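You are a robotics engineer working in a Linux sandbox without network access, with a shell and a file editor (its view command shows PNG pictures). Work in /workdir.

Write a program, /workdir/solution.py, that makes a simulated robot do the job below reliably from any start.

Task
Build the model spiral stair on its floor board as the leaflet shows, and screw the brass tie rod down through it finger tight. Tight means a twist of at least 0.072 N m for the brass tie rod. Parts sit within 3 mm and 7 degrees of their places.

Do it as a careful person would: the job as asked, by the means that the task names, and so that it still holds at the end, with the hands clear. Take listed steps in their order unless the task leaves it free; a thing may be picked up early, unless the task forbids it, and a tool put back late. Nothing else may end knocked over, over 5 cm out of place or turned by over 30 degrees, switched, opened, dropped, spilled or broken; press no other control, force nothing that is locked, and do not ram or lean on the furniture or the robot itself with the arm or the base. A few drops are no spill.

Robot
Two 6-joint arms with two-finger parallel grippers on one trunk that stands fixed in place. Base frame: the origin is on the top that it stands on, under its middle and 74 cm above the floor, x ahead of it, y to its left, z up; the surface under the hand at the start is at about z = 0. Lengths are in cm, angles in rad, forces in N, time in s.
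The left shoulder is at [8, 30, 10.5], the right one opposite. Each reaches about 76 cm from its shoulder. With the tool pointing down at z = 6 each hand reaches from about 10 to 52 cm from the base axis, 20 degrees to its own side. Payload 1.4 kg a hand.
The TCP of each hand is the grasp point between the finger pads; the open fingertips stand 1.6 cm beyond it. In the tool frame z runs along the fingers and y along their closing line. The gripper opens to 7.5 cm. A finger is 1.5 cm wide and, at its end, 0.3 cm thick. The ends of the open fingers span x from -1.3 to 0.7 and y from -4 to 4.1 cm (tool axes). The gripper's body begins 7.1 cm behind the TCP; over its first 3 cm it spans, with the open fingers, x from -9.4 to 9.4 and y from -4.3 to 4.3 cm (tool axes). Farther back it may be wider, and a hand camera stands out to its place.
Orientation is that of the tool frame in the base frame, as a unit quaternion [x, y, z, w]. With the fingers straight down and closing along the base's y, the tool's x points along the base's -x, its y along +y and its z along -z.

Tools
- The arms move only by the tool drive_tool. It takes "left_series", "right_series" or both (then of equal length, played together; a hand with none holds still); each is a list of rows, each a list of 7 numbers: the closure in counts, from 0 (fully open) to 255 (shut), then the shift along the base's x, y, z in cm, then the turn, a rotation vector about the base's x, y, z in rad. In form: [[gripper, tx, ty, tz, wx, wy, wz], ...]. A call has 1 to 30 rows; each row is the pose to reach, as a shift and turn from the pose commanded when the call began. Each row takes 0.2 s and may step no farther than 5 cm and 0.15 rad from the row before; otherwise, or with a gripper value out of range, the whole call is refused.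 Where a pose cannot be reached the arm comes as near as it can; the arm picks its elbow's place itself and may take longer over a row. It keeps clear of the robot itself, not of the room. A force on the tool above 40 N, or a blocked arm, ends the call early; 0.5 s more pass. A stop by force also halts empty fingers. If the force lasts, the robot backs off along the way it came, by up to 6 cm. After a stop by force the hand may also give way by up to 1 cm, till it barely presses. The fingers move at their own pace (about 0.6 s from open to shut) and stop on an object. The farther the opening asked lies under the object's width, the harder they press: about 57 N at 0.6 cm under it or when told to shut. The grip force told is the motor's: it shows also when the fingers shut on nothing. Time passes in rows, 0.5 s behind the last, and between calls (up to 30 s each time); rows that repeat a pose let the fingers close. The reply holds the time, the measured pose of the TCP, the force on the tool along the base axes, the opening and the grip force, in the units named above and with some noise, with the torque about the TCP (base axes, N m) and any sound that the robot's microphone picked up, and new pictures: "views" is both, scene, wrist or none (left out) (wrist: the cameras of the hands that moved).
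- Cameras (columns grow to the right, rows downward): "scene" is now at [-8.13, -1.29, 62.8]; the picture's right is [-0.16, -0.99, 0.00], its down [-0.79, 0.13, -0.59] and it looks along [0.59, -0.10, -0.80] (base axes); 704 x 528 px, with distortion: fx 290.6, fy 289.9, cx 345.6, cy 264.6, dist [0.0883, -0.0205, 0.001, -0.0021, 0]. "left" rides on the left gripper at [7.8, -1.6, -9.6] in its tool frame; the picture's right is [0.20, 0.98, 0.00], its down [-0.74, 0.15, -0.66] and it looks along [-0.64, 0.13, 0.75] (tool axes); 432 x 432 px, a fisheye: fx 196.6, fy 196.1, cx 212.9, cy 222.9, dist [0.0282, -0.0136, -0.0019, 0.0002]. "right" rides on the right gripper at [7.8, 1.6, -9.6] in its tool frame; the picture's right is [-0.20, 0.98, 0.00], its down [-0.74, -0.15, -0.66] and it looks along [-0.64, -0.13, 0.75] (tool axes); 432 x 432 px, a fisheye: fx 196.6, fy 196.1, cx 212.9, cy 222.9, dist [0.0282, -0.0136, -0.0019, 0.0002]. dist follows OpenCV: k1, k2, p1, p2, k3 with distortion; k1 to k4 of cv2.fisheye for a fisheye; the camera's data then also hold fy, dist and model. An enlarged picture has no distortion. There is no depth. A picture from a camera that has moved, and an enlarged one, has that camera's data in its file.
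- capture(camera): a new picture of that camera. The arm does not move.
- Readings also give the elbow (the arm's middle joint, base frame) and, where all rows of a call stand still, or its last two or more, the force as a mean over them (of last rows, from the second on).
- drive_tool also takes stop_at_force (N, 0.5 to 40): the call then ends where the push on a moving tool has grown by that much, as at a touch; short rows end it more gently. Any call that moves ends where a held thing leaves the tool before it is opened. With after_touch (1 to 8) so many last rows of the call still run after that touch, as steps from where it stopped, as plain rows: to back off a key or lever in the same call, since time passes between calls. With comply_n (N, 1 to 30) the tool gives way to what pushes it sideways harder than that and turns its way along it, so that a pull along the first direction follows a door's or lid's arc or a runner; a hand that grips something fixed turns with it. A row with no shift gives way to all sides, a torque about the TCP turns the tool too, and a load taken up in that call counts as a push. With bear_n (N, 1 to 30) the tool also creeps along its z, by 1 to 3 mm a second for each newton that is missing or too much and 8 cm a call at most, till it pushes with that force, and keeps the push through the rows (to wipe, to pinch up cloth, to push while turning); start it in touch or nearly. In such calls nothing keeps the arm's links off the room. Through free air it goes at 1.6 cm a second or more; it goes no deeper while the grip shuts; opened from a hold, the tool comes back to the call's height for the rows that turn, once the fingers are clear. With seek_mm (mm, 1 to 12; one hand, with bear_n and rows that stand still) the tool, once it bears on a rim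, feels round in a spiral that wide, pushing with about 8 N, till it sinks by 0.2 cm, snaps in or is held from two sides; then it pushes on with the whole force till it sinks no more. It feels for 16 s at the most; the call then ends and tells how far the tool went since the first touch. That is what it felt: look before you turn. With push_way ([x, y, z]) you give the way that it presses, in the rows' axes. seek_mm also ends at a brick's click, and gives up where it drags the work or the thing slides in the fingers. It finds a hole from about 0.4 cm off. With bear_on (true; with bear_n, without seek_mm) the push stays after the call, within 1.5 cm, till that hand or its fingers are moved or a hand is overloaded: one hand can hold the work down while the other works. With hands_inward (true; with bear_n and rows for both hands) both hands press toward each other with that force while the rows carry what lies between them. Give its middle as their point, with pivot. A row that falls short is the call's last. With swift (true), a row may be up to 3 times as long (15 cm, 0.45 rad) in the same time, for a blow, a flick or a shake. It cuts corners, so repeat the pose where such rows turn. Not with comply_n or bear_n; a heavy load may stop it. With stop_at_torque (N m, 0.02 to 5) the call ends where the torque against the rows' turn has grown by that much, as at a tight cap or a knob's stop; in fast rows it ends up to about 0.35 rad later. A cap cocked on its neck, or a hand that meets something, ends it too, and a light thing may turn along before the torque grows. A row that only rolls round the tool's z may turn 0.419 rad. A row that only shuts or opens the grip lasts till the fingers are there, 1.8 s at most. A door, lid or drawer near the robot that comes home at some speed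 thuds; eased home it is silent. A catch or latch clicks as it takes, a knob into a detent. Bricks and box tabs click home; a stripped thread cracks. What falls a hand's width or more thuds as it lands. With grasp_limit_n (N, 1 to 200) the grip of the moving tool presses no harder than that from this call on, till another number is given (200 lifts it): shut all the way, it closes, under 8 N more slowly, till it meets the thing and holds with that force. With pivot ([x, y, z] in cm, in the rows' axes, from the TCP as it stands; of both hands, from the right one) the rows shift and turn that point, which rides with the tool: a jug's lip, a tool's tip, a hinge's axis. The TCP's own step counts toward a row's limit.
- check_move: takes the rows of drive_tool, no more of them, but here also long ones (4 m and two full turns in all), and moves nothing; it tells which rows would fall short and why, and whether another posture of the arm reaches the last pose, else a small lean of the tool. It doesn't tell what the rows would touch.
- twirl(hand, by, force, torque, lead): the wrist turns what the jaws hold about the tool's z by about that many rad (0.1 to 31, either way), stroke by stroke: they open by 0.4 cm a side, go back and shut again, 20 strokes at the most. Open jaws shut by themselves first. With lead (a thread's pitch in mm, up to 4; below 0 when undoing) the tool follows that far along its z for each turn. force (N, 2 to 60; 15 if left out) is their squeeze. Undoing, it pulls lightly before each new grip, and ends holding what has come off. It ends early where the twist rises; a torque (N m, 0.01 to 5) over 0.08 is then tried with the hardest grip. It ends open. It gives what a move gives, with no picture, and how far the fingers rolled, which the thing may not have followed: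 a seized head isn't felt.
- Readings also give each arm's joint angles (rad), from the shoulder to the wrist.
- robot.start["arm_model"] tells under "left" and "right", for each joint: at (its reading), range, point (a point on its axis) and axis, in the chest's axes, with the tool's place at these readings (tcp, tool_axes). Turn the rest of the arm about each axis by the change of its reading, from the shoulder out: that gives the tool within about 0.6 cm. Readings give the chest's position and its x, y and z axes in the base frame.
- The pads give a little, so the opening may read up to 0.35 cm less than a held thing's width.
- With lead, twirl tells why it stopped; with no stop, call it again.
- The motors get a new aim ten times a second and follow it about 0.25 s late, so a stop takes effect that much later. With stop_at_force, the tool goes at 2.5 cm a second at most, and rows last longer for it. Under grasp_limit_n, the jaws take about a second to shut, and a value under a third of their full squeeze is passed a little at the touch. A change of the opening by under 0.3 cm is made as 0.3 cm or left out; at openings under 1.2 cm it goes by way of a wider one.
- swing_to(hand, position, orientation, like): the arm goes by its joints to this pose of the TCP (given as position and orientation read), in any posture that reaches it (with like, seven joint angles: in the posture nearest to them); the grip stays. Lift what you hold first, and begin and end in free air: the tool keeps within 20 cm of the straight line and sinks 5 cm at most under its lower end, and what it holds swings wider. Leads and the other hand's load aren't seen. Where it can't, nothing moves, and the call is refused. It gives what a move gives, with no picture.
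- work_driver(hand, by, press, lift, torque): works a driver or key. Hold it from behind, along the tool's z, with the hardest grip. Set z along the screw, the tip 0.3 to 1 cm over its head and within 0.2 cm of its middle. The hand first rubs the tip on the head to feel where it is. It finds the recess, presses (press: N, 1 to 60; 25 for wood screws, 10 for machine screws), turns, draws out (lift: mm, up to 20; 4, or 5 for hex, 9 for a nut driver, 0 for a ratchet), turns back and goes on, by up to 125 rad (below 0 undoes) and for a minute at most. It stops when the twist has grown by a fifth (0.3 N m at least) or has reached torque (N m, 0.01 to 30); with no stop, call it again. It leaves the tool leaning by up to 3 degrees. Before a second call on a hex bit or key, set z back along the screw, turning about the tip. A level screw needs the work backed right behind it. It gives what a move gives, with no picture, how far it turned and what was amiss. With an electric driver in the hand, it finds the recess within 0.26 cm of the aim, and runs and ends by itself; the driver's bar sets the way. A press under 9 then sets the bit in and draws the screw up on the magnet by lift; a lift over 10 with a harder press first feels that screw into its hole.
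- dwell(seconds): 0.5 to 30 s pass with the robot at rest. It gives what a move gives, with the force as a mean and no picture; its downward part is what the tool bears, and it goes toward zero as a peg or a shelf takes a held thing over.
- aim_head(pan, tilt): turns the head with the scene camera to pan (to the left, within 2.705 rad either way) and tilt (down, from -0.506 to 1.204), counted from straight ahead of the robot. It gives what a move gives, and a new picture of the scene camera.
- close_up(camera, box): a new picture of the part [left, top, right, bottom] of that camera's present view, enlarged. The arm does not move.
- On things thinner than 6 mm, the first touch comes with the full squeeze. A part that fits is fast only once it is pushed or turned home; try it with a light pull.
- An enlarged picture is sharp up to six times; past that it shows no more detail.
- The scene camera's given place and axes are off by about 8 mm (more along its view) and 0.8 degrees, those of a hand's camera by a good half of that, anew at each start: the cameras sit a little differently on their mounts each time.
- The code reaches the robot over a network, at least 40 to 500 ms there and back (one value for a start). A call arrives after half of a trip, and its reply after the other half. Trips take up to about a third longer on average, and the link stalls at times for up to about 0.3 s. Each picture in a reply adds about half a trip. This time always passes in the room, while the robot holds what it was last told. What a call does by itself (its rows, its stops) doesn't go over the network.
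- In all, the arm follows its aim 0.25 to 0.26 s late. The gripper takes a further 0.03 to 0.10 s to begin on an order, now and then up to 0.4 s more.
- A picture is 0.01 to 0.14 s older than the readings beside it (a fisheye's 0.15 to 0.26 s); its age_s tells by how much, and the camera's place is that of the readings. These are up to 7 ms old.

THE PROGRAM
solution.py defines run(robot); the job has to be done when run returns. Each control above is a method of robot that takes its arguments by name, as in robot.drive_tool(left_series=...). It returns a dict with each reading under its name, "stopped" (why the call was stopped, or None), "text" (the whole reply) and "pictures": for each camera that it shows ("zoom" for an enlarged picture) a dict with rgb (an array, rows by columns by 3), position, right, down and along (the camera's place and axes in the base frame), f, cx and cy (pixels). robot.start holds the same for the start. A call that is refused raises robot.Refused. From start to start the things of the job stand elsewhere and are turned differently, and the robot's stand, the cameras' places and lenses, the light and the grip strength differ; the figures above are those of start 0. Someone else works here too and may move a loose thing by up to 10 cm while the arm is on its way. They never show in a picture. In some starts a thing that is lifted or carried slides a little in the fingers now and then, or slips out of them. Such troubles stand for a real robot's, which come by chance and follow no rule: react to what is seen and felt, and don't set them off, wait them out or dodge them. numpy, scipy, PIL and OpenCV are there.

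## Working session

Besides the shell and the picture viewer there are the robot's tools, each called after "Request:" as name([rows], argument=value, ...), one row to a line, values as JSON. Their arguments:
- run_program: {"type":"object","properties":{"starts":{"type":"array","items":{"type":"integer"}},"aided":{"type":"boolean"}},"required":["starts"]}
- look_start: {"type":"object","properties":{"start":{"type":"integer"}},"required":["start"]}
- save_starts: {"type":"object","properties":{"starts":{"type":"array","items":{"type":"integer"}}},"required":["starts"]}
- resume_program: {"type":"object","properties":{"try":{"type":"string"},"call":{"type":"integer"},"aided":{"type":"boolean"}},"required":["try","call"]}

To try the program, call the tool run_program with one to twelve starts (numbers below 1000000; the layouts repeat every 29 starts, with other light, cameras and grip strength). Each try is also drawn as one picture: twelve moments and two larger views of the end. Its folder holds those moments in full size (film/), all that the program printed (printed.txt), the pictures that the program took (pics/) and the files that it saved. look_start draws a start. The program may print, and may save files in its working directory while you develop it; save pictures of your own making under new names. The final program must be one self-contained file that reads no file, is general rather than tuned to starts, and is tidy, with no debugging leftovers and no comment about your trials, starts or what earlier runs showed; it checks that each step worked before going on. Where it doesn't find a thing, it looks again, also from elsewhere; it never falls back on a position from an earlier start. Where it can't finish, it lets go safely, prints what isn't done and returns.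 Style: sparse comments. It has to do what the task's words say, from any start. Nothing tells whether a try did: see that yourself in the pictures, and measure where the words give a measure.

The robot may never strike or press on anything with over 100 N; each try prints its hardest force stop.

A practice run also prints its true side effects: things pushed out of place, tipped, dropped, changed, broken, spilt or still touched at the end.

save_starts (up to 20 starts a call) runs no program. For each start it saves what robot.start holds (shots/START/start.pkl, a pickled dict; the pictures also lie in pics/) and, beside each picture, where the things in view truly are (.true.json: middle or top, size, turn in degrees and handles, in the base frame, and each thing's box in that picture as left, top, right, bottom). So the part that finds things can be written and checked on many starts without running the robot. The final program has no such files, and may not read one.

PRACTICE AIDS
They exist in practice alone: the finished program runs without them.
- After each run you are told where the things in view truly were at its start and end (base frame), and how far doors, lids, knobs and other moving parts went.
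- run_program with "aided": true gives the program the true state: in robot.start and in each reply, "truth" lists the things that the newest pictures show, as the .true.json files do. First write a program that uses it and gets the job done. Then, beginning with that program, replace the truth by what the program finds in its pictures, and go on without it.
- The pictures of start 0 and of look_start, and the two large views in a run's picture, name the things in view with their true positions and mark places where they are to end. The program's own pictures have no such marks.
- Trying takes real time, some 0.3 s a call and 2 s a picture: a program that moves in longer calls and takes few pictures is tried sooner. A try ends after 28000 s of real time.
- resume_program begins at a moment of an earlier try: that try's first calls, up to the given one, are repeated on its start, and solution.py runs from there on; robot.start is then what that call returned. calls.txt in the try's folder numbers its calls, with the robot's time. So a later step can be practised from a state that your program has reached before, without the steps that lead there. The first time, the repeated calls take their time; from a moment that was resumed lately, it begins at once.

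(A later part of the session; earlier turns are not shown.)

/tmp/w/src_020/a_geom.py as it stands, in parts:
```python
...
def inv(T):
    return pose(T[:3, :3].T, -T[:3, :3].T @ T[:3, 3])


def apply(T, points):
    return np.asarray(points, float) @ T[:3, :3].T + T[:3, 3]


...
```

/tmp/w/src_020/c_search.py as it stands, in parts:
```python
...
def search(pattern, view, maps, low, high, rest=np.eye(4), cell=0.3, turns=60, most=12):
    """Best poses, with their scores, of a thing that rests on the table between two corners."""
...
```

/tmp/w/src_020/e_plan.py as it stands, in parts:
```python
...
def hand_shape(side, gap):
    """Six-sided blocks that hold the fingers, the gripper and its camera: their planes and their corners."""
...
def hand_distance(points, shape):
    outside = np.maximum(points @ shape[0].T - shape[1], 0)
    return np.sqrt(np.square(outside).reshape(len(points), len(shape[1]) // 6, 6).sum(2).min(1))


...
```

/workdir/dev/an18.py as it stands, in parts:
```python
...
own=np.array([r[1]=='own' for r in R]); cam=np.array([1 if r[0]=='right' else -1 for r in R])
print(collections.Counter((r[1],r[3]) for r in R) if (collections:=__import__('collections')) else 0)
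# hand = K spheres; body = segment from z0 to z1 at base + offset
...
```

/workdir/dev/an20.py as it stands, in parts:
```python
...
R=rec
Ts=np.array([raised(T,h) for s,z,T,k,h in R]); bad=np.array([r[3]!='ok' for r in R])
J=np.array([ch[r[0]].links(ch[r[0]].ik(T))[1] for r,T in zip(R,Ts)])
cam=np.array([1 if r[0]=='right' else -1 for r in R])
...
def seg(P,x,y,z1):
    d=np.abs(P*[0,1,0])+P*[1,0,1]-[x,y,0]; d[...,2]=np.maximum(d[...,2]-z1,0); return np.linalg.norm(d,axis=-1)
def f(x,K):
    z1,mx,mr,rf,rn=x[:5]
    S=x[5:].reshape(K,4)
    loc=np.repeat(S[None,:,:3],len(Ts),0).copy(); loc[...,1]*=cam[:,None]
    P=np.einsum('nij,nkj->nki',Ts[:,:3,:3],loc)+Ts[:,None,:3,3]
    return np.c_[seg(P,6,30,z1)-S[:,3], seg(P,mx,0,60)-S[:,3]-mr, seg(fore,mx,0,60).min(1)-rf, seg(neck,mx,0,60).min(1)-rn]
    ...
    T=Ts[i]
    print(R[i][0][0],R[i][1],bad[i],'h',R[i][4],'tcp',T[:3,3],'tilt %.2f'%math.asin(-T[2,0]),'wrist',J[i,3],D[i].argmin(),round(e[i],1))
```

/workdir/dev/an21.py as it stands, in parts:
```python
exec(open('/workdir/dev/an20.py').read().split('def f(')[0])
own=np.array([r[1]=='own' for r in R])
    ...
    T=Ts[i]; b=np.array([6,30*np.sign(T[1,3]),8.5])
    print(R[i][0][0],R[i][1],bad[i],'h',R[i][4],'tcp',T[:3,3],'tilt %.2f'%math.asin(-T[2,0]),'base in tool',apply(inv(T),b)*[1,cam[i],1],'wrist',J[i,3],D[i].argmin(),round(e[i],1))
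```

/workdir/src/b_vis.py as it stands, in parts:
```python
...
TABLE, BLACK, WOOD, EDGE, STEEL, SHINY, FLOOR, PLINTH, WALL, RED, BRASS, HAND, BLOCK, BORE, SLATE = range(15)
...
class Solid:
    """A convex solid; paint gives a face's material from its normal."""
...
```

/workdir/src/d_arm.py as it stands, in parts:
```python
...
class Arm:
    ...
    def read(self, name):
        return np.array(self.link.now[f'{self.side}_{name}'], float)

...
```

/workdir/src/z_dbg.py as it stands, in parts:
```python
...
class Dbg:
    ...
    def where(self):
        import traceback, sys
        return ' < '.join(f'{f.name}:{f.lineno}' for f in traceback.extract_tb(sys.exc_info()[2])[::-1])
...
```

```bash
cd /workdir; cat > dev/an23.py <<'E'
exec(open('/workdir/dev/an20.py').read().split('def f(')[0])
def edgepts(P):
    S=Solid(P,HAND); return np.vstack([np.linspace(S.points[a],S.points[b],5) for a,b in S.edges[:,:2]])
sh=hand_shape('right',3.3)[2].reshape(6,8,3)
def world(loc):
    loc=np.repeat(loc[None],len(Ts),0).copy(); loc[...,1]*=cam[:,None]
    return np.einsum('nij,nkj->nki',Ts[:,:3,:3],loc)+Ts[:,None,:3,3]
W=[world(edgepts(p)) for p in sh]
fing=np.concatenate(W[:2],1); body=np.concatenate(W[2:4],1); camp=np.concatenate(W[4:],1)
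def box(P,x0,x1,a,z,r=0):
    d=np.stack([np.maximum(x0-P[...,0],P[...,0]-x1),np.abs(np.abs(P[...,1])-30)-a,P[...,2]-z],-1)
    return (np.linalg.norm(np.maximum(d,0),axis=-1)+np.minimum(d.max(-1),0)).min(1)
def f(x):
    c=world(np.linspace(x[0:3],x[3:6],10)); rc,rc2,zc, x0,x1,a,z,m, rb,zb, mg,mc,mn=x[6:]
    allp=np.concatenate([fing,body],1)
    return np.c_[box(allp,x0,x1,a,z)-m,(seg(c,6,30,zc)-np.linspace(rc,rc2,10)).min(1),seg(allp,6,30,zb).min(1)-rb,seg(allp,0,0,60).min(1)-mg,seg(c,0,0,60).min(1)-mc,seg(neck,0,0,60).min(1)-mn]
def res(x):
    d=f(x).min(1); return np.where(bad,d,np.minimum(d,0))
rng=np.random.default_rng(0); best=None
for it in range(5):
    x=np.r_[9.6,2,-11,10.5,2,-5, 8,5,8.6, 2,10,9,4,2, 7,8, 4,3,3]+rng.normal(size=19)*0.8
    r=least_squares(res,x,loss='soft_l1',f_scale=0.3,max_nfev=40)
    if best is None or r.cost<best.cost: best=r
x=best.x; e=res(x); D=f(x)
print(best.cost,np.percentile(np.abs(e[bad]),[50,90,99]),e[~bad].min(),x[:6],x[6:9],x[9:14],x[14:],np.bincount(D.argmin(1)[bad]))
for i in np.argsort(-np.abs(e))[:14]:
    T=Ts[i]; b=np.array([6,30*np.sign(T[1,3]),8.5])
    print(R[i][0][0],R[i][1],bad[i],'h',R[i][4],'tcp',T[:3,3],'tilt %.2f'%math.asin(-T[2,0]),'base in tool',apply(inv(T),b)*[1,cam[i],1],'wrist',J[i,3],D[i].argmin(),round(e[i],1))
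print(collections.Counter(r[4] for r in R).most_common(12) if (collections:=__import__('collections')) else 0)
for r in R:
    if 6.2<=r[4]<=6.6: print((r[2][:2,3]*[1,np.sign(r[2][1,3])]-[6,30]).round(0),end='')
E
python3 dev/an23.py
```

```text
34.43515024300418 [0.24 0.82 2.4 ] -0.7129210250156932 [  9.79   2.   -11.1   10.46   2.05  -5.03] [7.99 4.98 8.65] [4.16 8.   9.78 4.58 1.61] [ 5.8  10.85  2.24  2.68  1.94] [ 98 333  24  28  29]
r other True h 0.7 tcp [13.98 13.47  1.9 ] tilt 0.65 base in tool [-12.9   14.56   1.53] wrist [11.03  7.59 17.8 ] 4 3.2
l other True h 0.5 tcp [  1.17 -13.72   1.7 ] tilt 0.63 base in tool [-13.94  11.71   1.81] wrist [ -4.3  -10.58  17.69] 0 2.5
r mast True h 2.7 tcp [ 8.18 -3.32  3.9 ] tilt -0.13 base in tool [ -0.81 -26.73  -4.74] wrist [14.58 -4.19 19.85] 4 -2.5
l mast True h 2.4 tcp [10.21  5.87  3.6 ] tilt 0.64 base in tool [ 16.75  -1.1  -18.49] wrist [ 8.84 12.08 19.58] 1 2.5
r own True h 0.9 tcp [ 20.72 -25.28   2.1 ] tilt 0.50 base in tool [  7.99  -8.93 -11.68] wrist [ 16.77 -24.04  18.8 ] 2 2.5
r own True h 14.4 tcp [ 12.74 -27.36  15.6 ] tilt 0.56 base in tool [9.9  0.15 2.2 ] wrist [  8.08 -29.3   32.05] 1 2.4
r own True h 14.4 tcp [  9.47 -36.14  15.6 ] tilt 0.54 base in tool [9.68 0.41 2.51] wrist [  6.93 -32.2   32.15] 2 2.3
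l other True h 15.3 tcp [  4.86 -13.48  16.5 ] tilt 0.61 base in tool [-8.79  2.8  15.91] wrist [ 3.46 -7.73 32.64] 4 -2.2
r mast True h 9.0 tcp [ 2.06 -8.75 10.2 ] tilt 0.12 base in tool [19.99 -8.35 -0.66] wrist [ 2.57 -6.4  27.24] 3 -1.9
r mast True h 12.0 tcp [ 9.78  2.61 13.2 ] tilt -0.22 base in tool [  3.21 -27.31   5.53] wrist [ 2.2   0.31 28.48] 3 -1.8
r mast True h 3.1 tcp [ 8.82 -6.28  4.3 ] tilt 0.68 base in tool [ 15.93  -0.54 -18.27] wrist [  7.83 -13.25  20.  ] 1 1.6
r own True h 0.9 tcp [ 21.08 -25.39   2.1 ] tilt 0.50 base in tool [  9.02  -7.62 -12.26] wrist [ 17.02 -24.54  18.8 ] 1 1.6
r other True h 12.6 tcp [ 4.4  13.78 13.8 ] tilt 0.46 base in tool [-12.08   2.18  11.96] wrist [ 3.59 10.37 30.65] 4 -1.6
r own True h 12.9 tcp [ 13.09 -35.26  14.1 ] tilt 0.42 base in tool [10.22  1.55  1.6 ] wrist [ 10.66 -34.05  31.09] 1 1.5
[(0, 445), (6.5, 23), (6.4, 17), (9.7, 12), (12.2, 10), (9.1, 9), (5.9, 8), (11.7, 8), (8.6, 8), (6.0, 8), (8.0, 7), (9.6, 7)]
[  6. -14.][ 2. 12.][ -1. -12.][13.  6.][ 1. 12.][  6. -13.][ 7. 16.][ 4. 11.][ 3. 10.][ 2. 10.][12. 13.][-3. 12.][-0. 12.][  8. -11.][ -5. -11.][  0. -12.][  1. -10.][  1. -10.][ 6. -9.][  0. -12.][ 1. -9.][  0. -11.][  1. -10.][ 5. -9.][-0. -8.][  5. -10.][-2. -8.][  1. -12.][  3. -11.][ -1. -11.][-2. -8.][ 3. -8.][ -0. -10.][ 5. -9.][ -1. -10.][ 5. -9.][-0. -9.][  1. -12.][  2. -25.][ 2. 15.][-1. -8.][  2. -10.][  1. -11.][  1. -12.][ -2. -10.][  1. -12.][  2. -12.][-4. -9.][ -4. -20.]
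```

```bash
cd /workdir; cat > dev/an24.py <<'E'
exec(open('/workdir/dev/an20.py').read().split('def f(')[0])
shape=hand_shape('right',3.3)
def world(loc):
    loc=np.repeat(loc[None],len(Ts),0).copy(); loc[...,1]*=cam[:,None]
    return np.einsum('nij,nkj->nki',Ts[:,:3,:3],loc)+Ts[:,None,:3,3]
sg=np.sign(Ts[:,1,3])
def f(x):
    rb,zb,a,zr,rr,rm=x[:6]; c=world(x[6:9][None]); rc=x[9]; rn=x[10]
    groups=[(np.linspace([6,30,1],[6,30,zb],6),rb),(np.linspace([6,30-a,zr],[6,30+a,zr],9),rr),(np.linspace([0,0,2],[0,0,40],20),rm)]
    out=[]
    for P,r in groups:
        P=P[None]*np.c_[np.ones(len(sg)),sg,np.ones(len(sg))][:,None]
        loc=np.einsum('nkj,njl->nkl',P-Ts[:,None,:3,3],Ts[:,:3,:3]); loc[...,1]*=cam[:,None]
        out.append(hand_distance(loc.reshape(-1,3),shape).reshape(len(Ts),-1).min(1)-r)
        out.append(np.linalg.norm(P-c,axis=2).min(1)-r-rc)
    out.append(seg(neck,0,0,60).min(1)-rn)
    return np.array(out).T
def res(x):
    d=f(x).min(1); return np.where(bad,d,np.minimum(d,0))
rng=np.random.default_rng(0); best=None
for it in range(4):
    x=np.r_[5.8,10,8,2.7,3.5,2.3, 9.8,2,-9.6,2.3,3]+rng.normal(size=11)*0.5*(it>0)
    r=least_squares(res,x,loss='soft_l1',f_scale=0.3,max_nfev=30)
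    if best is None or r.cost<best.cost: best=r
x=best.x; e=res(x); D=f(x)
print(best.cost,np.percentile(np.abs(e[bad]),[50,90,99]),e[~bad].min(),x,np.bincount(D.argmin(1)[bad]))
for k in range(7):
    m=bad&(D.argmin(1)==k)
    if m.any(): print(k,m.sum(),np.percentile(e[m],[2,10,50,90,98]))
E
python3 dev/an24.py
```

```text
56.48667401730815 [0.35 1.26 2.53] -1.438352141474765 [ 5.99  7.77 10.38  4.8   1.6   1.64 10.71  2.01 -5.52 -0.07  3.  ] [108 234 110   3  57]
0 108 [-0.81 -0.53 -0.05  0.99  1.49]
1 234 [-0.9  -0.53 -0.01  0.7   1.54]
2 110 [-1.44 -0.8   0.09  1.29  2.53]
3 3 [-0.27 -0.26 -0.22  1.15  1.42]
4 57 [-1.64 -1.41  0.12  1.42  2.01]
```

```bash
cd /workdir; grep -h "TEXT" runs/02[01]*/log.txt runs/019*/log.txt | cut -d']' -f2 | sed 's/[0-9.]\+/#/g' | sort | uniq -c | sort -rn | cut -c1-220; grep -h STOPPED runs/02[01]*/log.txt | cut -d']' -f2 | sed 's/[0-9.]\+/#/g' | sort | uniq -c | cut -c1-220; grep -c . runs/021*/calls.txt; grep -E "SETBACK" runs/021_start{5,6,7,10,9}/log.txt | cut -c1-200
```

```text
    998  TEXT left hand out of reach, approached as far as the arm can: row # (row #: the arm would meet the other arm; short by # cm and # rad)
      3  TEXT right hand out of reach, approached as far as the arm can: row # (row #: the arm would meet the robot's body; short by # cm and # rad)
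      2  TEXT left hand out of reach, approached as far as the arm can: row # (row #: the arm would meet the robot's body; short by # cm and # rad)
      1  STOPPED stopped in row # (left hand): the held thing left the tool; the commanded pose is now the measured one
      7  STOPPED stopped in row # (left hand): the torque grew by the amount asked; the commanded pose is now the measured one
      1  STOPPED stopped in row # (right hand): the held thing left the tool; the commanded pose is now the measured one
      6  STOPPED stopped in row # (right hand): the torque grew by the amount asked; the commanded pose is now the measured one
runs/021_start10/calls.txt:647
runs/021_start11/calls.txt:416
runs/021_start5/calls.txt:698
runs/021_start6/calls.txt:696
runs/021_start7/calls.txt:692
runs/021_start8/calls.txt:3341
runs/021_start9/calls.txt:663
runs/021_start6/log.txt:[331 462s] SETBACK the board is not to be seen seek_stair:1426 < acquaint:1418 < pick:1558 < step:1762 < advance:2153 < work:2188
runs/021_start6/log.txt:[654 1079s] SETBACK the knob is not to be seen sight_knob:2093 < screw:2122 < advance:2157 < work:2188
runs/021_start9/log.txt:[507 761s] SETBACK the knob is not to be seen sight_knob:2093 < screw:2114 < advance:2157 < work:2188
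runs/021_start9/log.txt:[549 843s] SETBACK no tread is to be seen choose:1515 < step:1760 < advance:2153 < work:2188
runs/021_start9/log.txt:[578 904s] SETBACK no tread is to be seen choose:1515 < step:1760 < advance:2153 < work:2188
runs/021_start9/log.txt:[606 968s] SETBACK no tread is to be seen choose:1515 < step:1760 < advance:2153 < work:2188
runs/021_start9/log.txt:[633 1021s] SETBACK no tread is to be seen choose:1515 < step:1760 < advance:2153 < work:2188
runs/021_start9/log.txt:[663 1089s] SETBACK no tread is to be seen choose:1515 < step:1760 < advance:2153 < work:2188
```

```bash
cd /workdir; awk -F'[[ ]' '$2>=440 && $2<=512' runs/021_start9/log.txt | grep -vE "settle|pulse" | cut -c1-230; sed -n 488,503p runs/021_start9/calls.txt | cut -c1-200
```

```text
[440 674s] sight rod [-0.08 -0.69  1.95 62.52 -1.04  1.03] mouth [-0.01  0.   18.11] knob [-0.38  0.01  0.76] 0.923 0.893 innov [ 0.19  0.01 -0.18 -0.02  0.01 -0.  ] F [0.5 0.2 1. ]
[441 674s]    watch [30.54 -8.85 16.58 62.21  1.51 -0.06] 0.827 742
[441 674s]    second sight [ 0.55 -0.41  1.39] 0.979 False 1
[441 674s]    tip [ 0.12 -0.29  1.88] miss 0.659
[448 687s] sight rod [-0.31 -0.14  0.9  65.98 -1.38  0.36] mouth [-0.01 -0.   18.11] knob [-0.45 -0.01  0.82] 0.916 0.925 innov [ 0.56 -0.23 -0.25  0.05 -0.03  0.05] F [0.9 0.  1.2]
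[449 687s]    watch [30.55 -8.85 16.58 62.22  1.53 -0.03] 0.829 734
[449 687s]    second sight [-0.15 -0.17  0.65] 0.987 False 1
[449 687s]    tip [-0.31 -0.13  0.84] miss 0.098
[456 696s] sight rod [-0.13 -0.01  0.59 65.76 -0.8  -0.07] mouth [-0.01 -0.   18.11] knob [-0.46 -0.02  0.81] 0.9 0.936 innov [ 0.25  0.21  0.14 -0.02 -0.04  0.08] F [-0.6 -1.2 -2. ]
[457 696s]    watch [30.55 -8.85 16.59 62.24  1.6  -0.03] 0.822 728
[457 696s]    second sight [ 0.26 -0.11  0.1 ] 0.961 False 1
[457 696s]    tip [-0.14 -0.01  0.55] miss 0.054
[458 701s]       lower 0.5 [ 0.   17.05  0.    0.    0.    0.  ] got [ 1.56 18.74  0.62 -0.04  0.44  0.75]
[459 702s]       lower 0.5 [ 0.   16.97  0.    0.    0.    0.  ] got [-1.89 16.3   1.16 -1.29 -0.04 -0.27]
[462 702s] sight rod [-0.24 -0.64 -0.41 66.06  2.37  2.89] mouth [-0.    0.   18.11] knob [-0.35  0.01  0.7 ] 0.895 0.808 innov [-0.1  -0.12  0.46 -0.15  0.32  0.48] F [1.4 0.3 2.5]
[466 707s]    watch [30.56 -8.88 16.59 62.45  1.65 -0.17] 0.796 699
[466 707s] thread 17.579 17.543 lean [ 0.27 -0.38 -0.    0.1   0.11  0.  ] steer [0. 0. 0. 0. 0. 0.] slip [-0.11  0.03  0.03] 0.899 F [0.9 0.3 0.1]
[470 711s]    watch [30.57 -8.87 16.58 62.3   1.51  0.37] 0.812 696
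[470 711s] thread 16.043 15.95 lean [ 0.29 -0.1  -0.   -0.44 -0.02  0.  ] steer [-0.19  0.27  0.    0.    0.    0.  ] slip [-0.13 -0.    0.03] 0.892 F [ 2.1 -0.5  0.7]
[474 715s]    watch [30.54 -8.87 16.57 62.28  1.47  0.11] 0.821 705
[474 715s] thread 13.45 13.344 lean [ 0.03 -0.13 -0.   -0.18 -0.06  0.  ] steer [-0.4   0.33  0.    0.    0.    0.  ] slip [-0.13  0.01  0.03] 0.901 F [ 0.3 -0.4 -0.8]
[478 720s]    watch [30.57 -8.87 16.57 62.33  1.63 -0.05] 0.819 709
[478 720s] thread 10.844 10.837 lean [ 0.32 -0.21 -0.   -0.02  0.09  0.  ] steer [-0.42  0.42  0.    0.09  0.03  0.  ] slip [-0.11  0.    0.02] 0.901 F [ 0.8 -0.6  1.3]
[482 724s]    watch [30.56 -8.88 16.56 62.37  1.49 -0.04] 0.827 703
[482 724s] thread 8.337 8.342 lean [ 0.22 -0.27 -0.   -0.03 -0.04  0.  ] steer [-0.64  0.57  0.    0.1  -0.02  0.  ] slip [-0.12  0.01  0.02] 0.868 F [ 2.2 -0.9  2.2]
[486 729s]    watch [30.58 -8.89 16.56 62.37  1.45  0.05] 0.819 701
[486 729s] thread 5.837 5.888 lean [ 0.42 -0.34 -0.   -0.12 -0.08  0.  ] steer [-0.79  0.76  0.    0.11  0.    0.  ] slip [-0.08  0.01  0.05] 0.856 F [ 0.2  1.  -1.5]
[490 734s]    watch [30.57 -8.8  16.55 62.31  1.66  0.47] 0.81 670
[490 734s] thread 3.337 3.487 lean [ 0.42  0.58 -0.   -0.54  0.12  0.  ] steer [-1.08  0.99  0.    0.17  0.05  0.  ] slip [-0.09 -0.01  0.03] 0.837 F [ 0.9 -0.2  0.6]
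[494 737s]    watch [30.58 -8.88 16.55 62.26  1.7  -0.01] 0.822 680
[494 737s] thread 2.95 3.169 lean [ 0.52 -0.25 -0.   -0.06  0.17  0.  ] steer [-1.38  0.59  0.    0.44 -0.02  0.  ] slip [-0.07  0.04  0.05] 0.708 F [ 1.8 -0.3  1.2]
[495 741s]       lower 0.419 [ 0.   14.68  0.    0.    0.    0.  ] got [-3.19  4.8   1.1  -3.61 -8.55  0.43]
[498 747s] STATE 0498
[498 747s] turn plan -3.988 right 0.5 [100.   0.]
[498 747s] route right 2 [[29.0, -11.0, 27.0], [29.0, -11.0, 24.0]]
[501 752s] sight knob [ 0.01 -0.    0.61] in hand [-0.23  1.52  5.76] 0.637 0.899 innov [  5.35 -12.49  -0.29   5.29   3.71   1.88]
[504 756s] sight knob [0.01 0.   0.57] in hand [ 0.85 -0.31  2.06] 0.662 0.884 innov [-0.08  2.88  5.09  0.7  -0.14  0.18]
[507 761s] sight knob [ 0.   -0.    0.31] in hand [0.16 0.2  2.05] 0.559 0.234 innov [-3.08 -2.18  1.2   0.19  0.   -0.28]
[507 761s] SETBACK the knob is not to be seen sight_knob:2093 < screw:2114 < advance:2157 < work:2188
[507 761s] STATE 0507
[508 765s] route right 2 [[32.0, -16.0, 29.0], [24.0, -53.0, 25.0]]
[511 770s]    detect floor board 0.674 [30.82 -9.12 -0.39  1.12 -1.49  4.62] 0.449 1423
488 734.0 s capture
489 734.4 s close_up
490 735.1 s close_up
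491 737.2 s drive_tool
492 737.5 s capture
493 738.0 s close_up
494 738.6 s close_up
495 740.8 s drive_tool
496 742.0 s drive_tool
497 744.3 s dwell
498 747.3 s drive_tool
499 751.6 s drive_tool
500 751.9 s capture
501 752.6 s close_up
502 756.1 s drive_tool
503 756.4 s capture
```

```bash
cd /workdir; for r in 019_start1 019_start3 020_start1 020_start2 020_start4 020_start5 021_start5 021_start6 021_start7 021_start10 021_start9; do echo == $r; grep -E "\] (thread [0-9]|sight knob|rod plan)|\]  *lower" runs/$r/log.txt | grep -B1 -A2 -E "\] thread" | tail -4 | cut -c1-200; done
```

```text
== 019_start1
== 019_start3
[609 845s] thread 5.022 4.883 lean [ 1.02 -0.27 -0.    0.03  0.29  0.  ] steer [0.17 0.09 0.   0.18 0.05 0.  ] slip [-0.24 -0.03 -0.  ] 0.833 F [-0.3 -0.4 -1.5]
[616 854s] thread 2.95 2.872 lean [ 0.21 -0.58 -0.    0.08 -0.25  0.  ] steer [-0.55  0.28  0.    0.16 -0.1   0.  ] slip [-0.09 -0.02  0.01] 0.822 F [-1.7 -1.1 -0.4]
[617 857s]       lower 0.122 [0.   3.75 0.   0.   0.   0.  ] got [ 3.29  0.41 -0.24  1.5   0.89 -0.15]
[623 867s] sight knob [ 0.   -0.    0.45] in hand [0.1  0.14 5.51] 0.752 0.537 innov [ 0.19 -0.17 -1.    0.67  1.14 -0.67]
== 020_start1
[539 669s] thread 5.313 5.351 lean [ 0.56 -0.49  0.   -0.02  0.54 -0.  ] steer [ 0.65  4.94  0.   -0.08 -0.43  0.  ] slip [-0.26 -0.08  0.01] 0.706 F [0.4 0.3 0.2]
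[544 674s] thread 2.95 2.749 lean [0. 0. 0. 0. 0. 0.] steer [ 0.26  5.29  0.   -0.07 -0.7   0.  ] slip [-0.22 -0.06  0.07] 0.708 F [-1.9  0.7 -1.1]
[545 677s]       lower 0.05 [0.   1.39 0.   0.   0.   0.  ] got [ 1.78  0.33  0.03  0.22  0.64 -1.04]
[551 686s] sight knob [-0.   -0.    0.45] in hand [0.29 0.25 5.91] 0.776 0.61 innov [-1.58 -0.84  1.54 -0.56  0.05 -0.52]
== 020_start2
[501 780s] thread 5.702 5.596 lean [-0.07 -0.09  0.    0.23  0.   -0.  ] steer [-1.53 -1.21  0.    0.09 -0.32  0.  ] slip [-0.2   0.04  0.01] 0.685 F [1.9 0.9 0.6]
[505 785s] thread 3.096 3.05 lean [ 0.35  0.    0.    0.24  0.12 -0.  ] steer [-1.48 -1.15  0.   -0.03 -0.32  0.  ] slip [-0.08  0.04  0.05] 0.645 F [ 1.2 -0.4  0.8]
[506 789s]       lower 0.3 [0.   9.33 0.   0.   0.   0.  ] got [ 0.31  0.63  0.41  0.22 -0.07  0.04]
[512 799s] sight knob [ 0.   -0.    0.48] in hand [ 0.16 -0.03  5.26] 0.82 0.769 innov [ 2.06  0.97 -3.4   0.47 -0.46  0.22]
== 020_start4
[537 680s] thread 5.52 5.548 lean [ 2.22 -0.3  -0.   -0.27 -0.36 -0.  ] steer [-2.45  0.32  0.    0.03 -0.36  0.  ] slip [-0.11 -0.07 -0.  ] 0.844 F [-0.1  1.2 -0.4]
[544 688s] thread 3.02 3.15 lean [0. 0. 0. 0. 0. 0.] steer [-4.01  0.53  0.    0.16 -0.18  0.  ] slip [-0.06 -0.11  0.07] 0.698 F [-0.9  0.5  0.9]
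[545 691s]       lower 0.4 [ 0.   13.87  0.    0.    0.    0.  ] got [ 1.    1.74 -1.01  0.94  0.82  0.23]
[551 701s] sight knob [-0.   -0.    0.49] in hand [0.02 0.37 5.54] 0.747 0.661 innov [-0.79 -0.63  0.34  0.17  0.17  0.32]
== 020_start5
== 021_start5
[489 625s] thread 5.998 6.172 lean [ 0.26 -0.48 -0.    0.18  0.01  0.  ] steer [ 0.41  1.59  0.   -0.32  0.03  0.  ] slip [-0.02 -0.01 -0.04] 0.917 F [-0.5 -0.6  0.3]
[493 628s] thread 3.498 3.262 lean [ 0.47 -0.51 -0.    0.31  0.07 -0.  ] steer [ 0.23  1.92  0.   -0.41  0.03  0.  ] slip [-0.07  0.01 -0.19] 0.824 F [-2.   0.4 -1.9]
[494 631s]       lower 0.512 [ 0.   17.83  0.    0.    0.    0.  ] got [-2.75 12.87  0.27  4.27 -5.94 -0.13]
[500 639s] sight knob [ 0.01 -0.02  0.45] in hand [-0.3  -0.16  5.45] 0.824 0.682 innov [-1.25 -0.99  0.37  0.18 -0.07  0.16]
== 021_start6
[483 658s] thread 5.602 5.536 lean [ 0.44  0.43 -0.   -0.4  -0.07 -0.  ] steer [1.78 3.38 0.   0.22 0.2  0.  ] slip [-0.02  0.13  0.04] 0.732 F [-0.4 -1.2  1.3]
[487 661s] thread 3.036 3.058 lean [ 1.81  0.31 -0.   -0.15  2.54  0.  ] steer [1.47 3.08 0.   0.42 0.23 0.  ] slip [-0.07  0.13  0.08] 0.802 F [-0.5  0.9 -0.8]
[488 664s]       lower 0.308 [ 0.   12.02  0.    0.    0.    0.  ] got [  1.59   8.67   0.2    3.32 -10.65  -0.08]
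[494 675s] sight knob [-0.01 -0.    0.42] in hand [ 0.15 -0.08  5.73] 0.769 0.736 innov [ 0.22  1.06  0.44 -0.46 -0.58 -0.08]
== 021_start7
[501 633s] thread 5.723 5.577 lean [ 0.08 -0.73 -0.    0.12 -0.17  0.  ] steer [-1.06  1.74  0.    0.02  0.14  0.  ] slip [-0.14  0.02 -0.06] 0.879 F [-1.1  0.  -1.2]
[508 640s] thread 3.077 3.117 lean [ 0.24 -0.99 -0.    0.29 -0.42 -0.  ] steer [-1.11  2.26  0.   -0.04  0.23  0.  ] slip [-0.08  0.03  0.01] 0.815 F [-0.2  0.   0.1]
[509 643s]       lower 0.367 [ 0.  13.1  0.   0.   0.   0. ] got [-0.76  1.97 -0.34 -1.7   0.02  1.09]
[515 653s] sight knob [-0.   -0.01  0.48] in hand [-0.02 -0.26  5.71] 0.792 0.754 innov [-0.25  0.93  2.35  0.18 -0.28 -0.23]
== 021_start10
[472 613s] thread 5.779 5.926 lean [ 0.    0.16 -0.   -0.    0.26  0.  ] steer [ 0.75 -1.14  0.    0.14  0.09  0.  ] slip [-0.05  0.02  0.07] 0.858 F [ 1.1  1.1 -1.6]
[477 618s] thread 3.279 3.183 lean [ 0.37 -0.04 -0.    0.25  0.26  0.  ] steer [ 0.75 -1.26  0.    0.15 -0.04  0.  ] slip [0.01 0.03 0.07] 0.774 F [ 1.4 -1.2  0.6]
[478 620s]       lower 0.433 [ 0.  19.9  0.   0.   0.   0. ] got [ 3.94 20.87  0.03 -0.19  2.22  0.65]
[484 629s] sight knob [ 0.   -0.01  0.52] in hand [0.35 0.2  5.38] 0.876 1.0 innov [-0.22 -2.74  0.72  0.19 -0.57 -0.04]
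== 021_start9
[490 734s] thread 3.337 3.487 lean [ 0.42  0.58 -0.   -0.54  0.12  0.  ] steer [-1.08  0.99  0.    0.17  0.05  0.  ] slip [-0.09 -0.01  0.03] 0.837 F [ 0.9 -0.2  0.6]
[494 737s] thread 2.95 3.169 lean [ 0.52 -0.25 -0.   -0.06  0.17  0.  ] steer [-1.38  0.59  0.    0.44 -0.02  0.  ] slip [-0.07  0.04  0.05] 0.708 F [ 1.8 -0.3  1.2]
[495 741s]       lower 0.419 [ 0.   14.68  0.    0.    0.    0.  ] got [-3.19  4.8   1.1  -3.61 -8.55  0.43]
[501 752s] sight knob [ 0.01 -0.    0.61] in hand [-0.23  1.52  5.76] 0.637 0.899 innov [  5.35 -12.49  -0.29   5.29   3.71   1.88]
```

```bash
cd /workdir; grep -E "part moved|is gone|has been moved" runs/019*/log.txt runs/02[01]*/log.txt | grep -v start8 | cut -c1-200 | head -30; ls runs/021_start5 | grep -v "^d[0-9]\|^state"; cat runs/021_start5/printed.txt | head
```

```text
runs/019_start3/log.txt:[28 43s] part moved [ 31.14 -26.36   0.   -91.32   0.     0.  ] [ 29.26 -25.62   0.   -86.62   0.     0.  ]
runs/020_start5/log.txt:[118 153s] part moved [ 47.91 -26.65   0.   -93.15   0.     0.  ] [ 46.31 -24.43   0.   -93.28   0.     0.  ]
runs/020_start5/log.txt:[118 153s] part moved [ 36.99 -33.51   0.   149.41   0.     0.  ] [ 35.67 -31.43   0.   149.16   0.     0.  ]
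runs/020_start5/log.txt:[121 163s] part moved [  25.34  -29.86    0.   -150.5     0.      0.  ] [  21.43  -27.34    0.   -153.55    0.      0.  ]
runs/020_start5/log.txt:[121 163s] part moved [  25.81  -22.66    0.   -161.01    0.      0.  ] [  22.06  -19.77    0.   -169.14    0.      0.  ]
runs/020_start5/log.txt:[123 169s] SETBACK a tread is gone pick:1515 < step:1694 < advance:2112 < work:2147
runs/020_start5/log.txt:[140 192s] part moved [  25.34  -29.86    0.   -150.46    0.      0.  ] [  21.47  -27.29    0.   -153.75    0.      0.  ]
runs/020_start5/log.txt:[140 192s] part moved [  25.81  -22.67    0.   -160.98    0.      0.  ] [  22.13  -19.71    0.   -170.52    0.      0.  ]
runs/020_start5/log.txt:[142 198s] SETBACK a tread is gone pick:1515 < step:1694 < advance:2112 < work:2147
runs/020_start5/log.txt:[158 219s] part moved [  25.35  -29.87    0.   -150.47    0.      0.  ] [  20.77  -26.79    0.   -152.47    0.      0.  ]
runs/020_start5/log.txt:[158 219s] part moved [  25.81  -22.66    0.   -160.97    0.      0.  ] [  21.44  -19.07    0.   -169.56    0.      0.  ]
runs/020_start5/log.txt:[161 230s] part moved [ 47.92 -26.66   0.   -93.15   0.     0.  ] [ 45.95 -24.16   0.   -93.25   0.     0.  ]
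runs/020_start5/log.txt:[161 230s] part moved [ 37.02 -33.52   0.   149.43   0.     0.  ] [ 35.21 -31.32   0.   149.1    0.     0.  ]
calls.txt
data.pkl
film
film.png
log.txt
pics
printed.txt
solution.py
None
real 2293 cpu 78 stack 10 tight True []
```

```bash
cd /workdir; awk -F'[[ ]' '($2>=318 && $2<=334) || ($2>=646 && $2<=672)' runs/021_start6/log.txt | grep -vE "settle|pulse" | cut -c1-210; ls runs/021_start6/ | grep -E "^d0(32|33|65|66)"
```

```text
[318 433s]    top [ 0.05  0.05 -0.08  0.54 -0.03 -0.12]
[318 433s] sight: part in seat [-0.1   0.84  8.42  0.2  -0.79  0.18] 0.856 0.822 innov [ 0.5   0.83  0.07  0.16 -0.19  0.14] F [-0.7  0.5 -1. ]
[319 435s]       lower 0.6 [ 0.   22.15  0.    0.    0.    0.  ] got [-3.35 20.04  1.74 -1.33 -1.69  0.03]
[320 437s]       lower 0.248 [0.   9.13 0.   0.   0.   0.  ] got [-3.54  5.24 -0.09 -0.04 -1.85 -1.36]
[321 439s]       lower 0.105 [0.   3.87 0.   0.   0.   0.  ] got [ 0.79  0.52 -0.01 -0.03  1.76 -0.58]
[323 439s]    top [ 0.83  0.23 -0.28 -0.17 -0.01 -0.38]
[323 439s] sight: part in seat [ 0.17 -0.3   1.16  0.31 -0.27 -1.23] 0.887 0.777 innov [-0.07 -1.03  0.28  0.04 -0.19 -0.14] F [-0.9  1.4 -0.8]
[326 440s]    top [ 0.81  0.21 -0.05 -0.28 -0.   -0.16]
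[326 440s] sight: part in seat [ 0.02 -0.2  -0.19 -0.06 -0.32 -0.42] 0.932 0.811 innov [-0.13 -0.22 -0.32  0.01  0.06 -0.04] F [-1.5 -0.8 -0.1]
[326 440s] SEATED 8 -0.062
[327 444s] STATE 0327
[327 444s] plan [(9, 0, 30.0)]
[327 444s] route left 2 [[30.0, 33.0, 24.0], [24.0, 52.0, 24.0]]
[329 450s] restage landing [  41.29   -9.7     0.   -101.13    0.      0.  ] 7.114 [ 14.34  -3.61   0.   -89.55   0.     0.  ] 151
[329 450s] CHOSE right landing [  41.29   -9.7     0.   -101.13    0.      0.  ] grasp yaw -156.0 tilt 0.42 [ 14.34  -3.61   0.   -89.55   0.     0.  ]
[329 450s] route right 1 [[34.0, 3.0, 18.0]]
[331 462s] SETBACK the board is not to be seen seek_stair:1426 < acquaint:1418 < pick:1558 < step:1762 < advance:2153 < work:2188
[331 462s] STATE 0331
[331 462s] route right 1 [[23.0, -54.0, 25.0]]
[334 468s]    detect floor board 0.735 [32.5  14.57 -0.09  1.5  -0.19 -0.  ] 0.888 2714
[334 468s] floor board [32.5  14.57 -0.09  1.5  -0.19 -0.  ] 1.624
[649 1075s] STOPPED stopped in row 8 (left hand): the torque grew by the amount asked; the commanded pose is now the measured one
[650 1076s] STROKE 27 gap -0.026 grip 1.45 34.0 stopped True M [ 0.09 -0.01  0.15] [32.3, 15.0, 11.3, 16.0] [58.0] [32.3, 15.0, 3.2, -87.0]
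[654 1079s] sight knob [-0.01  0.01  0.25] in hand [-0.01 -0.08  1.42] 0.729 0.327 innov [-0.64  0.35  0.3  -0.14 -0.22 -0.16]
[654 1079s] SETBACK the knob is not to be seen sight_knob:2093 < screw:2122 < advance:2157 < work:2188
[654 1079s] STATE 0654
[656 1084s] route left 2 [[34.0, 18.0, 28.0], [24.0, 52.0, 24.0]]
[659 1089s]    detect floor board 0.681 [32.53 14.58 -0.03  1.63 -0.14 -0.37] 0.633 2095
[659 1089s] floor board [32.53 14.58 -0.03  1.63 -0.14 -0.37] 1.314
[660 1089s] stack level 9 [ 0.05 -1.   -0.    0.17  0.14 -4.28] 0.896 534
[661 1089s]    watch [32.43 14.46 16.6  54.87 -0.76 -0.37] 0.561 611
[661 1089s] parts []
[661 1089s] turn plan -4.426 left 0.4 [ 20. -80.]
[661 1089s] route left 2 [[30.0, 17.0, 29.0], [31.0, 16.0, 24.0]]
[664 1097s] sight knob [-0.01 -0.03  0.04] in hand [0.05 0.01 5.22] 0.696 0.75 innov [ 0.53 -0.94 -0.54  0.09  0.05  0.37]
[667 1102s] sight knob [-0.02 -0.04  0.05] in hand [ 0.09 -0.19  1.61] 0.729 0.795 innov [0.43 0.97 0.23 0.09 0.01 0.41]
[670 1106s] sight knob [-0.01 -0.    0.05] in hand [0.2  0.03 1.5 ] 0.706 0.797 innov [ 0.26 -1.04 -0.54  0.23  0.25  0.39]
d0323_sight.jpg
d0326_sight.jpg
d0334_find.jpg
d0335_level.jpg
d0336_level.jpg
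d0337_find.jpg
d0654_knob.jpg
d0659_find.jpg
d0660_level.jpg
d0661_watch.jpg
d0664_knob.jpg
d0667_knob.jpg
```

```bash
cd /workdir; ls runs/021_start6/pics | grep -E "^(33[01]|653)" ; python3 dev/mont.py /tmp/w/m.jpg 2 760 runs/021_start6/d0654_knob.jpg runs/021_start6/d0667_knob.jpg $(ls runs/021_start6/pics/33[01]*.png) runs/021_start6/d0659_find.jpg; cat dev/mont.py
```

```text
import sys, cv2, numpy as np
out, cols, size = sys.argv[1], int(sys.argv[2]), int(sys.argv[3])
ims=[]
for f in sys.argv[4:]:
    im=cv2.imread(f); s=size/max(im.shape[:2])
    im=cv2.resize(im,None,fx=s,fy=s,interpolation=cv2.INTER_AREA if s<1 else cv2.INTER_CUBIC)
    cv2.putText(im,f.split('/')[-1][:-4],(3,14),0,0.45,(0,255,255),1)
    ims.append(im)
H=max(i.shape[0] for i in ims); W=max(i.shape[1] for i in ims)
ims=[np.pad(i,((0,H-i.shape[0]),(0,W-i.shape[1]),(0,0))) for i in ims]
while len(ims)%cols: ims.append(np.zeros_like(ims[0]))
cv2.imwrite(out,np.vstack([np.hstack(ims[i:i+cols]) for i in range(0,len(ims),cols)]))ls: cannot access 'runs/021_start6/pics/33[01]*.png': No such file or directory
```

View /tmp/w/m.jpg

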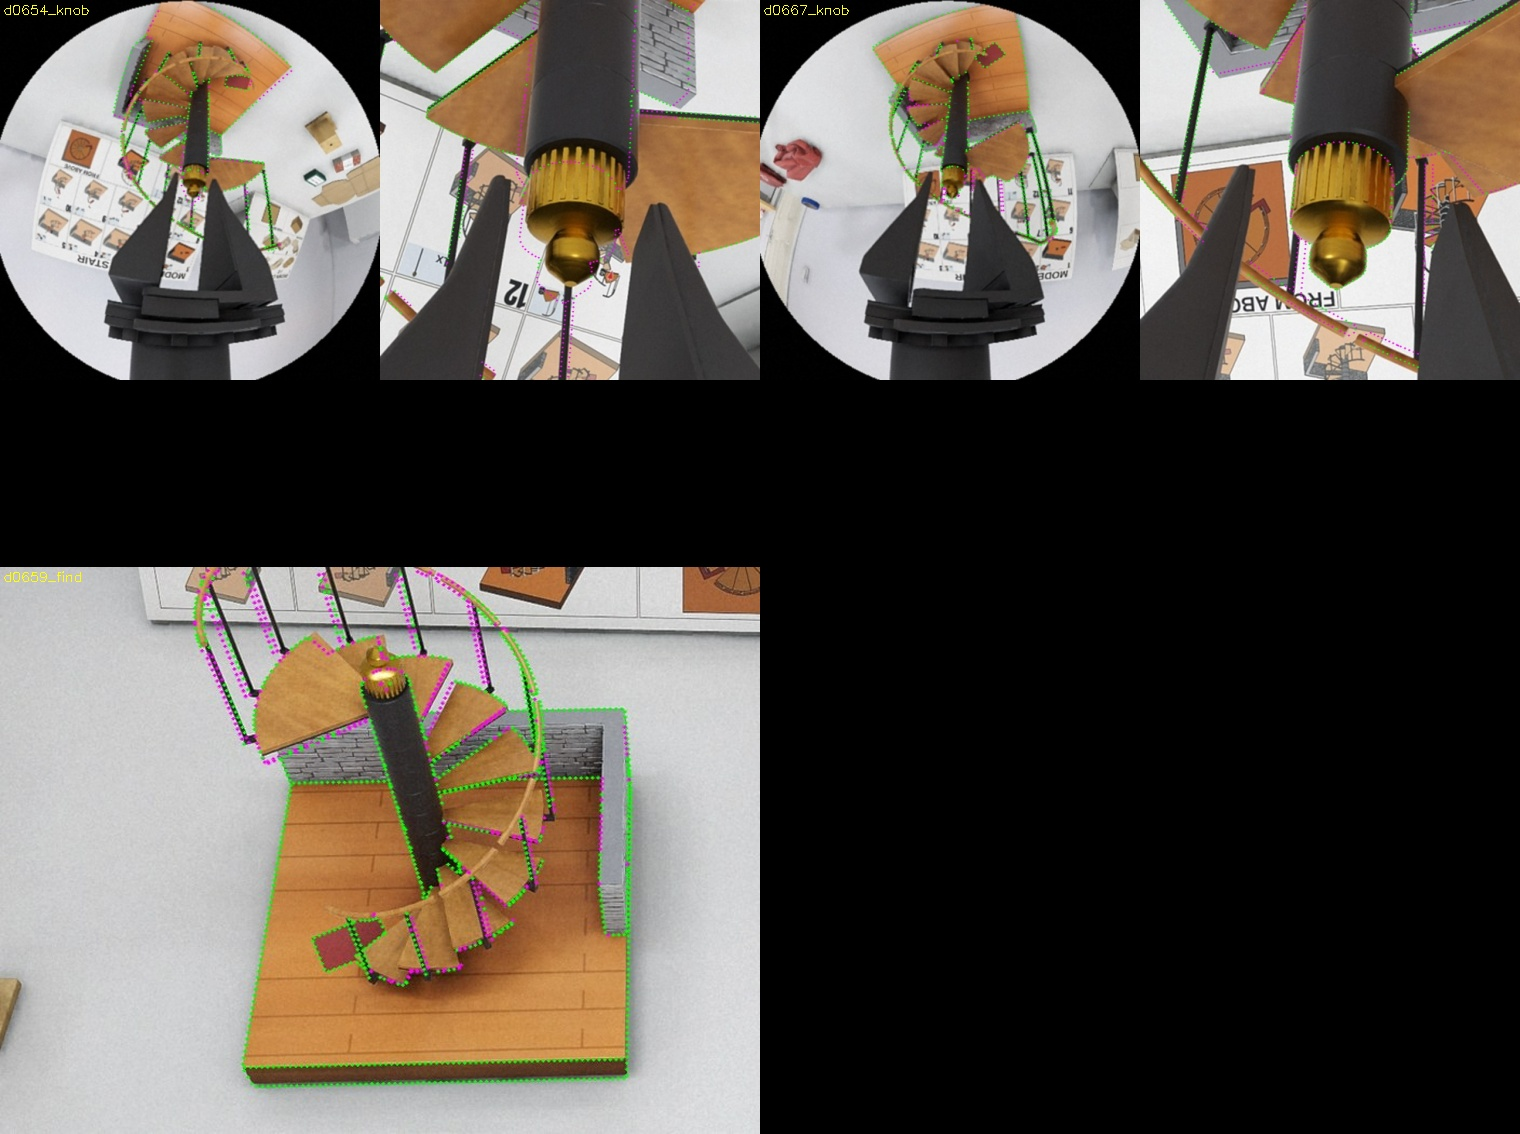

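```bash
cd /workdir; for r in 019_start3 020_start1 020_start2 020_start4 021_start5 021_start6 021_start7 021_start10; do echo == $r $(grep SEATED runs/$r/log.txt | awk '{printf "%.1f ",$NF}'); grep STROKE runs/$r/log.txt | python3 -c "
import sys,re
o=[]
for l in sys.stdin:
    m=re.search(r'STROKE (-?\d+) gap (\S+) .*stopped (\w+) M .*\] \[(-?[\d.]+)\] \[.*, (-?[\d.]+)\]',l)
    if m: o.append('%s:%.0f%s'%(m.group(2)[:5],((float(m.group(4))-float(m.group(5))-150+180)%360-180),'*' if m.group(3)=='True' else ''))
print(' '.join(o[:3]+['..']+o[-9:]))"; done
```

```text
== 019_start3 0.3 0.5 0.1 0.3 -0.0 0.2 -0.8 0.2 -0.2 0.2
0.45:0 0.433:0 0.415:0 .. 0.096:0 0.074:0 0.054:0 0.034:-1 0.011:-2 -0.00:-2 -0.04:-4 0.015:-4* 0.055:-4*
== 020_start1 -0.0 -0.1 0.3 0.3 -0.2 0.5 0.2 0.1 0.3
0.464:1 0.447:1 0.428:1 .. 0.2:1 0.17:1 0.148:1 0.129:1 0.108:0 0.09:1 0.066:1 0.046:0 0.026:-2
== 020_start2 0.1 -0.0 -0.1 -0.5 -0.3 -0.3 0.0 0.2 0.0 -0.4
0.56:0 0.54:0 0.521:0 .. 0.249:0 0.223:0 0.204:0 0.186:0 0.169:0 0.161:0 0.14:-2 0.141:-2* 0.146:-2*
== 020_start4 0.0 -0.2 -0.1 -0.2 -0.1 -0.4 -0.1 0.3 -0.2 0.4
0.479:0 0.46:0 0.44:0 .. 0.185:1 0.157:1 0.137:1 0.12:1 0.102:1 0.083:1 0.06:-1 0.037:-2* 0.036:-2*
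== 021_start5 -0.1 -0.1 -0.2 -0.3 -0.2 -0.1 -0.3 0.3 -0.2 0.5
0.47:0 0.456:0 0.441:0 .. 0.11:0 0.128:0 0.103:0 0.081:0 0.067:0 0.055:0 0.047:-2 0.037:-2* 0.051:-2*
== 021_start6 0.2 0.0 0.4 -0.1 -0.5 -0.5 -0.4 0.9 -0.1 -0.1
0.419:-1 0.4:-1 0.38:-1 .. 0.121:-1 0.1:-1 0.077:-1 0.059:-1 0.039:-1 0.018:-4 -0.02:-5* 0.016:-5* 0.017:-5*
== 021_start7 0.1 0.2 0.1 -0.9 0.5 0.2 0.4 0.1 0.1 0.3
0.494:0 0.477:0 0.459:0 .. 0.165:0 0.148:0 0.129:1 0.112:1 0.095:1 0.08:1 0.062:0 0.05:0* 0.049:0*
== 021_start10 -0.3 -0.1 0.2 -0.2 0.0 0.0 0.4 -0.0 0.1 -0.2
0.496:0 0.482:0 0.464:0 .. 0.155:0 0.13:0 0.108:0 0.089:0 0.073:0 0.054:0 0.037:-1 0.022:-1* 0.022:-1*
```

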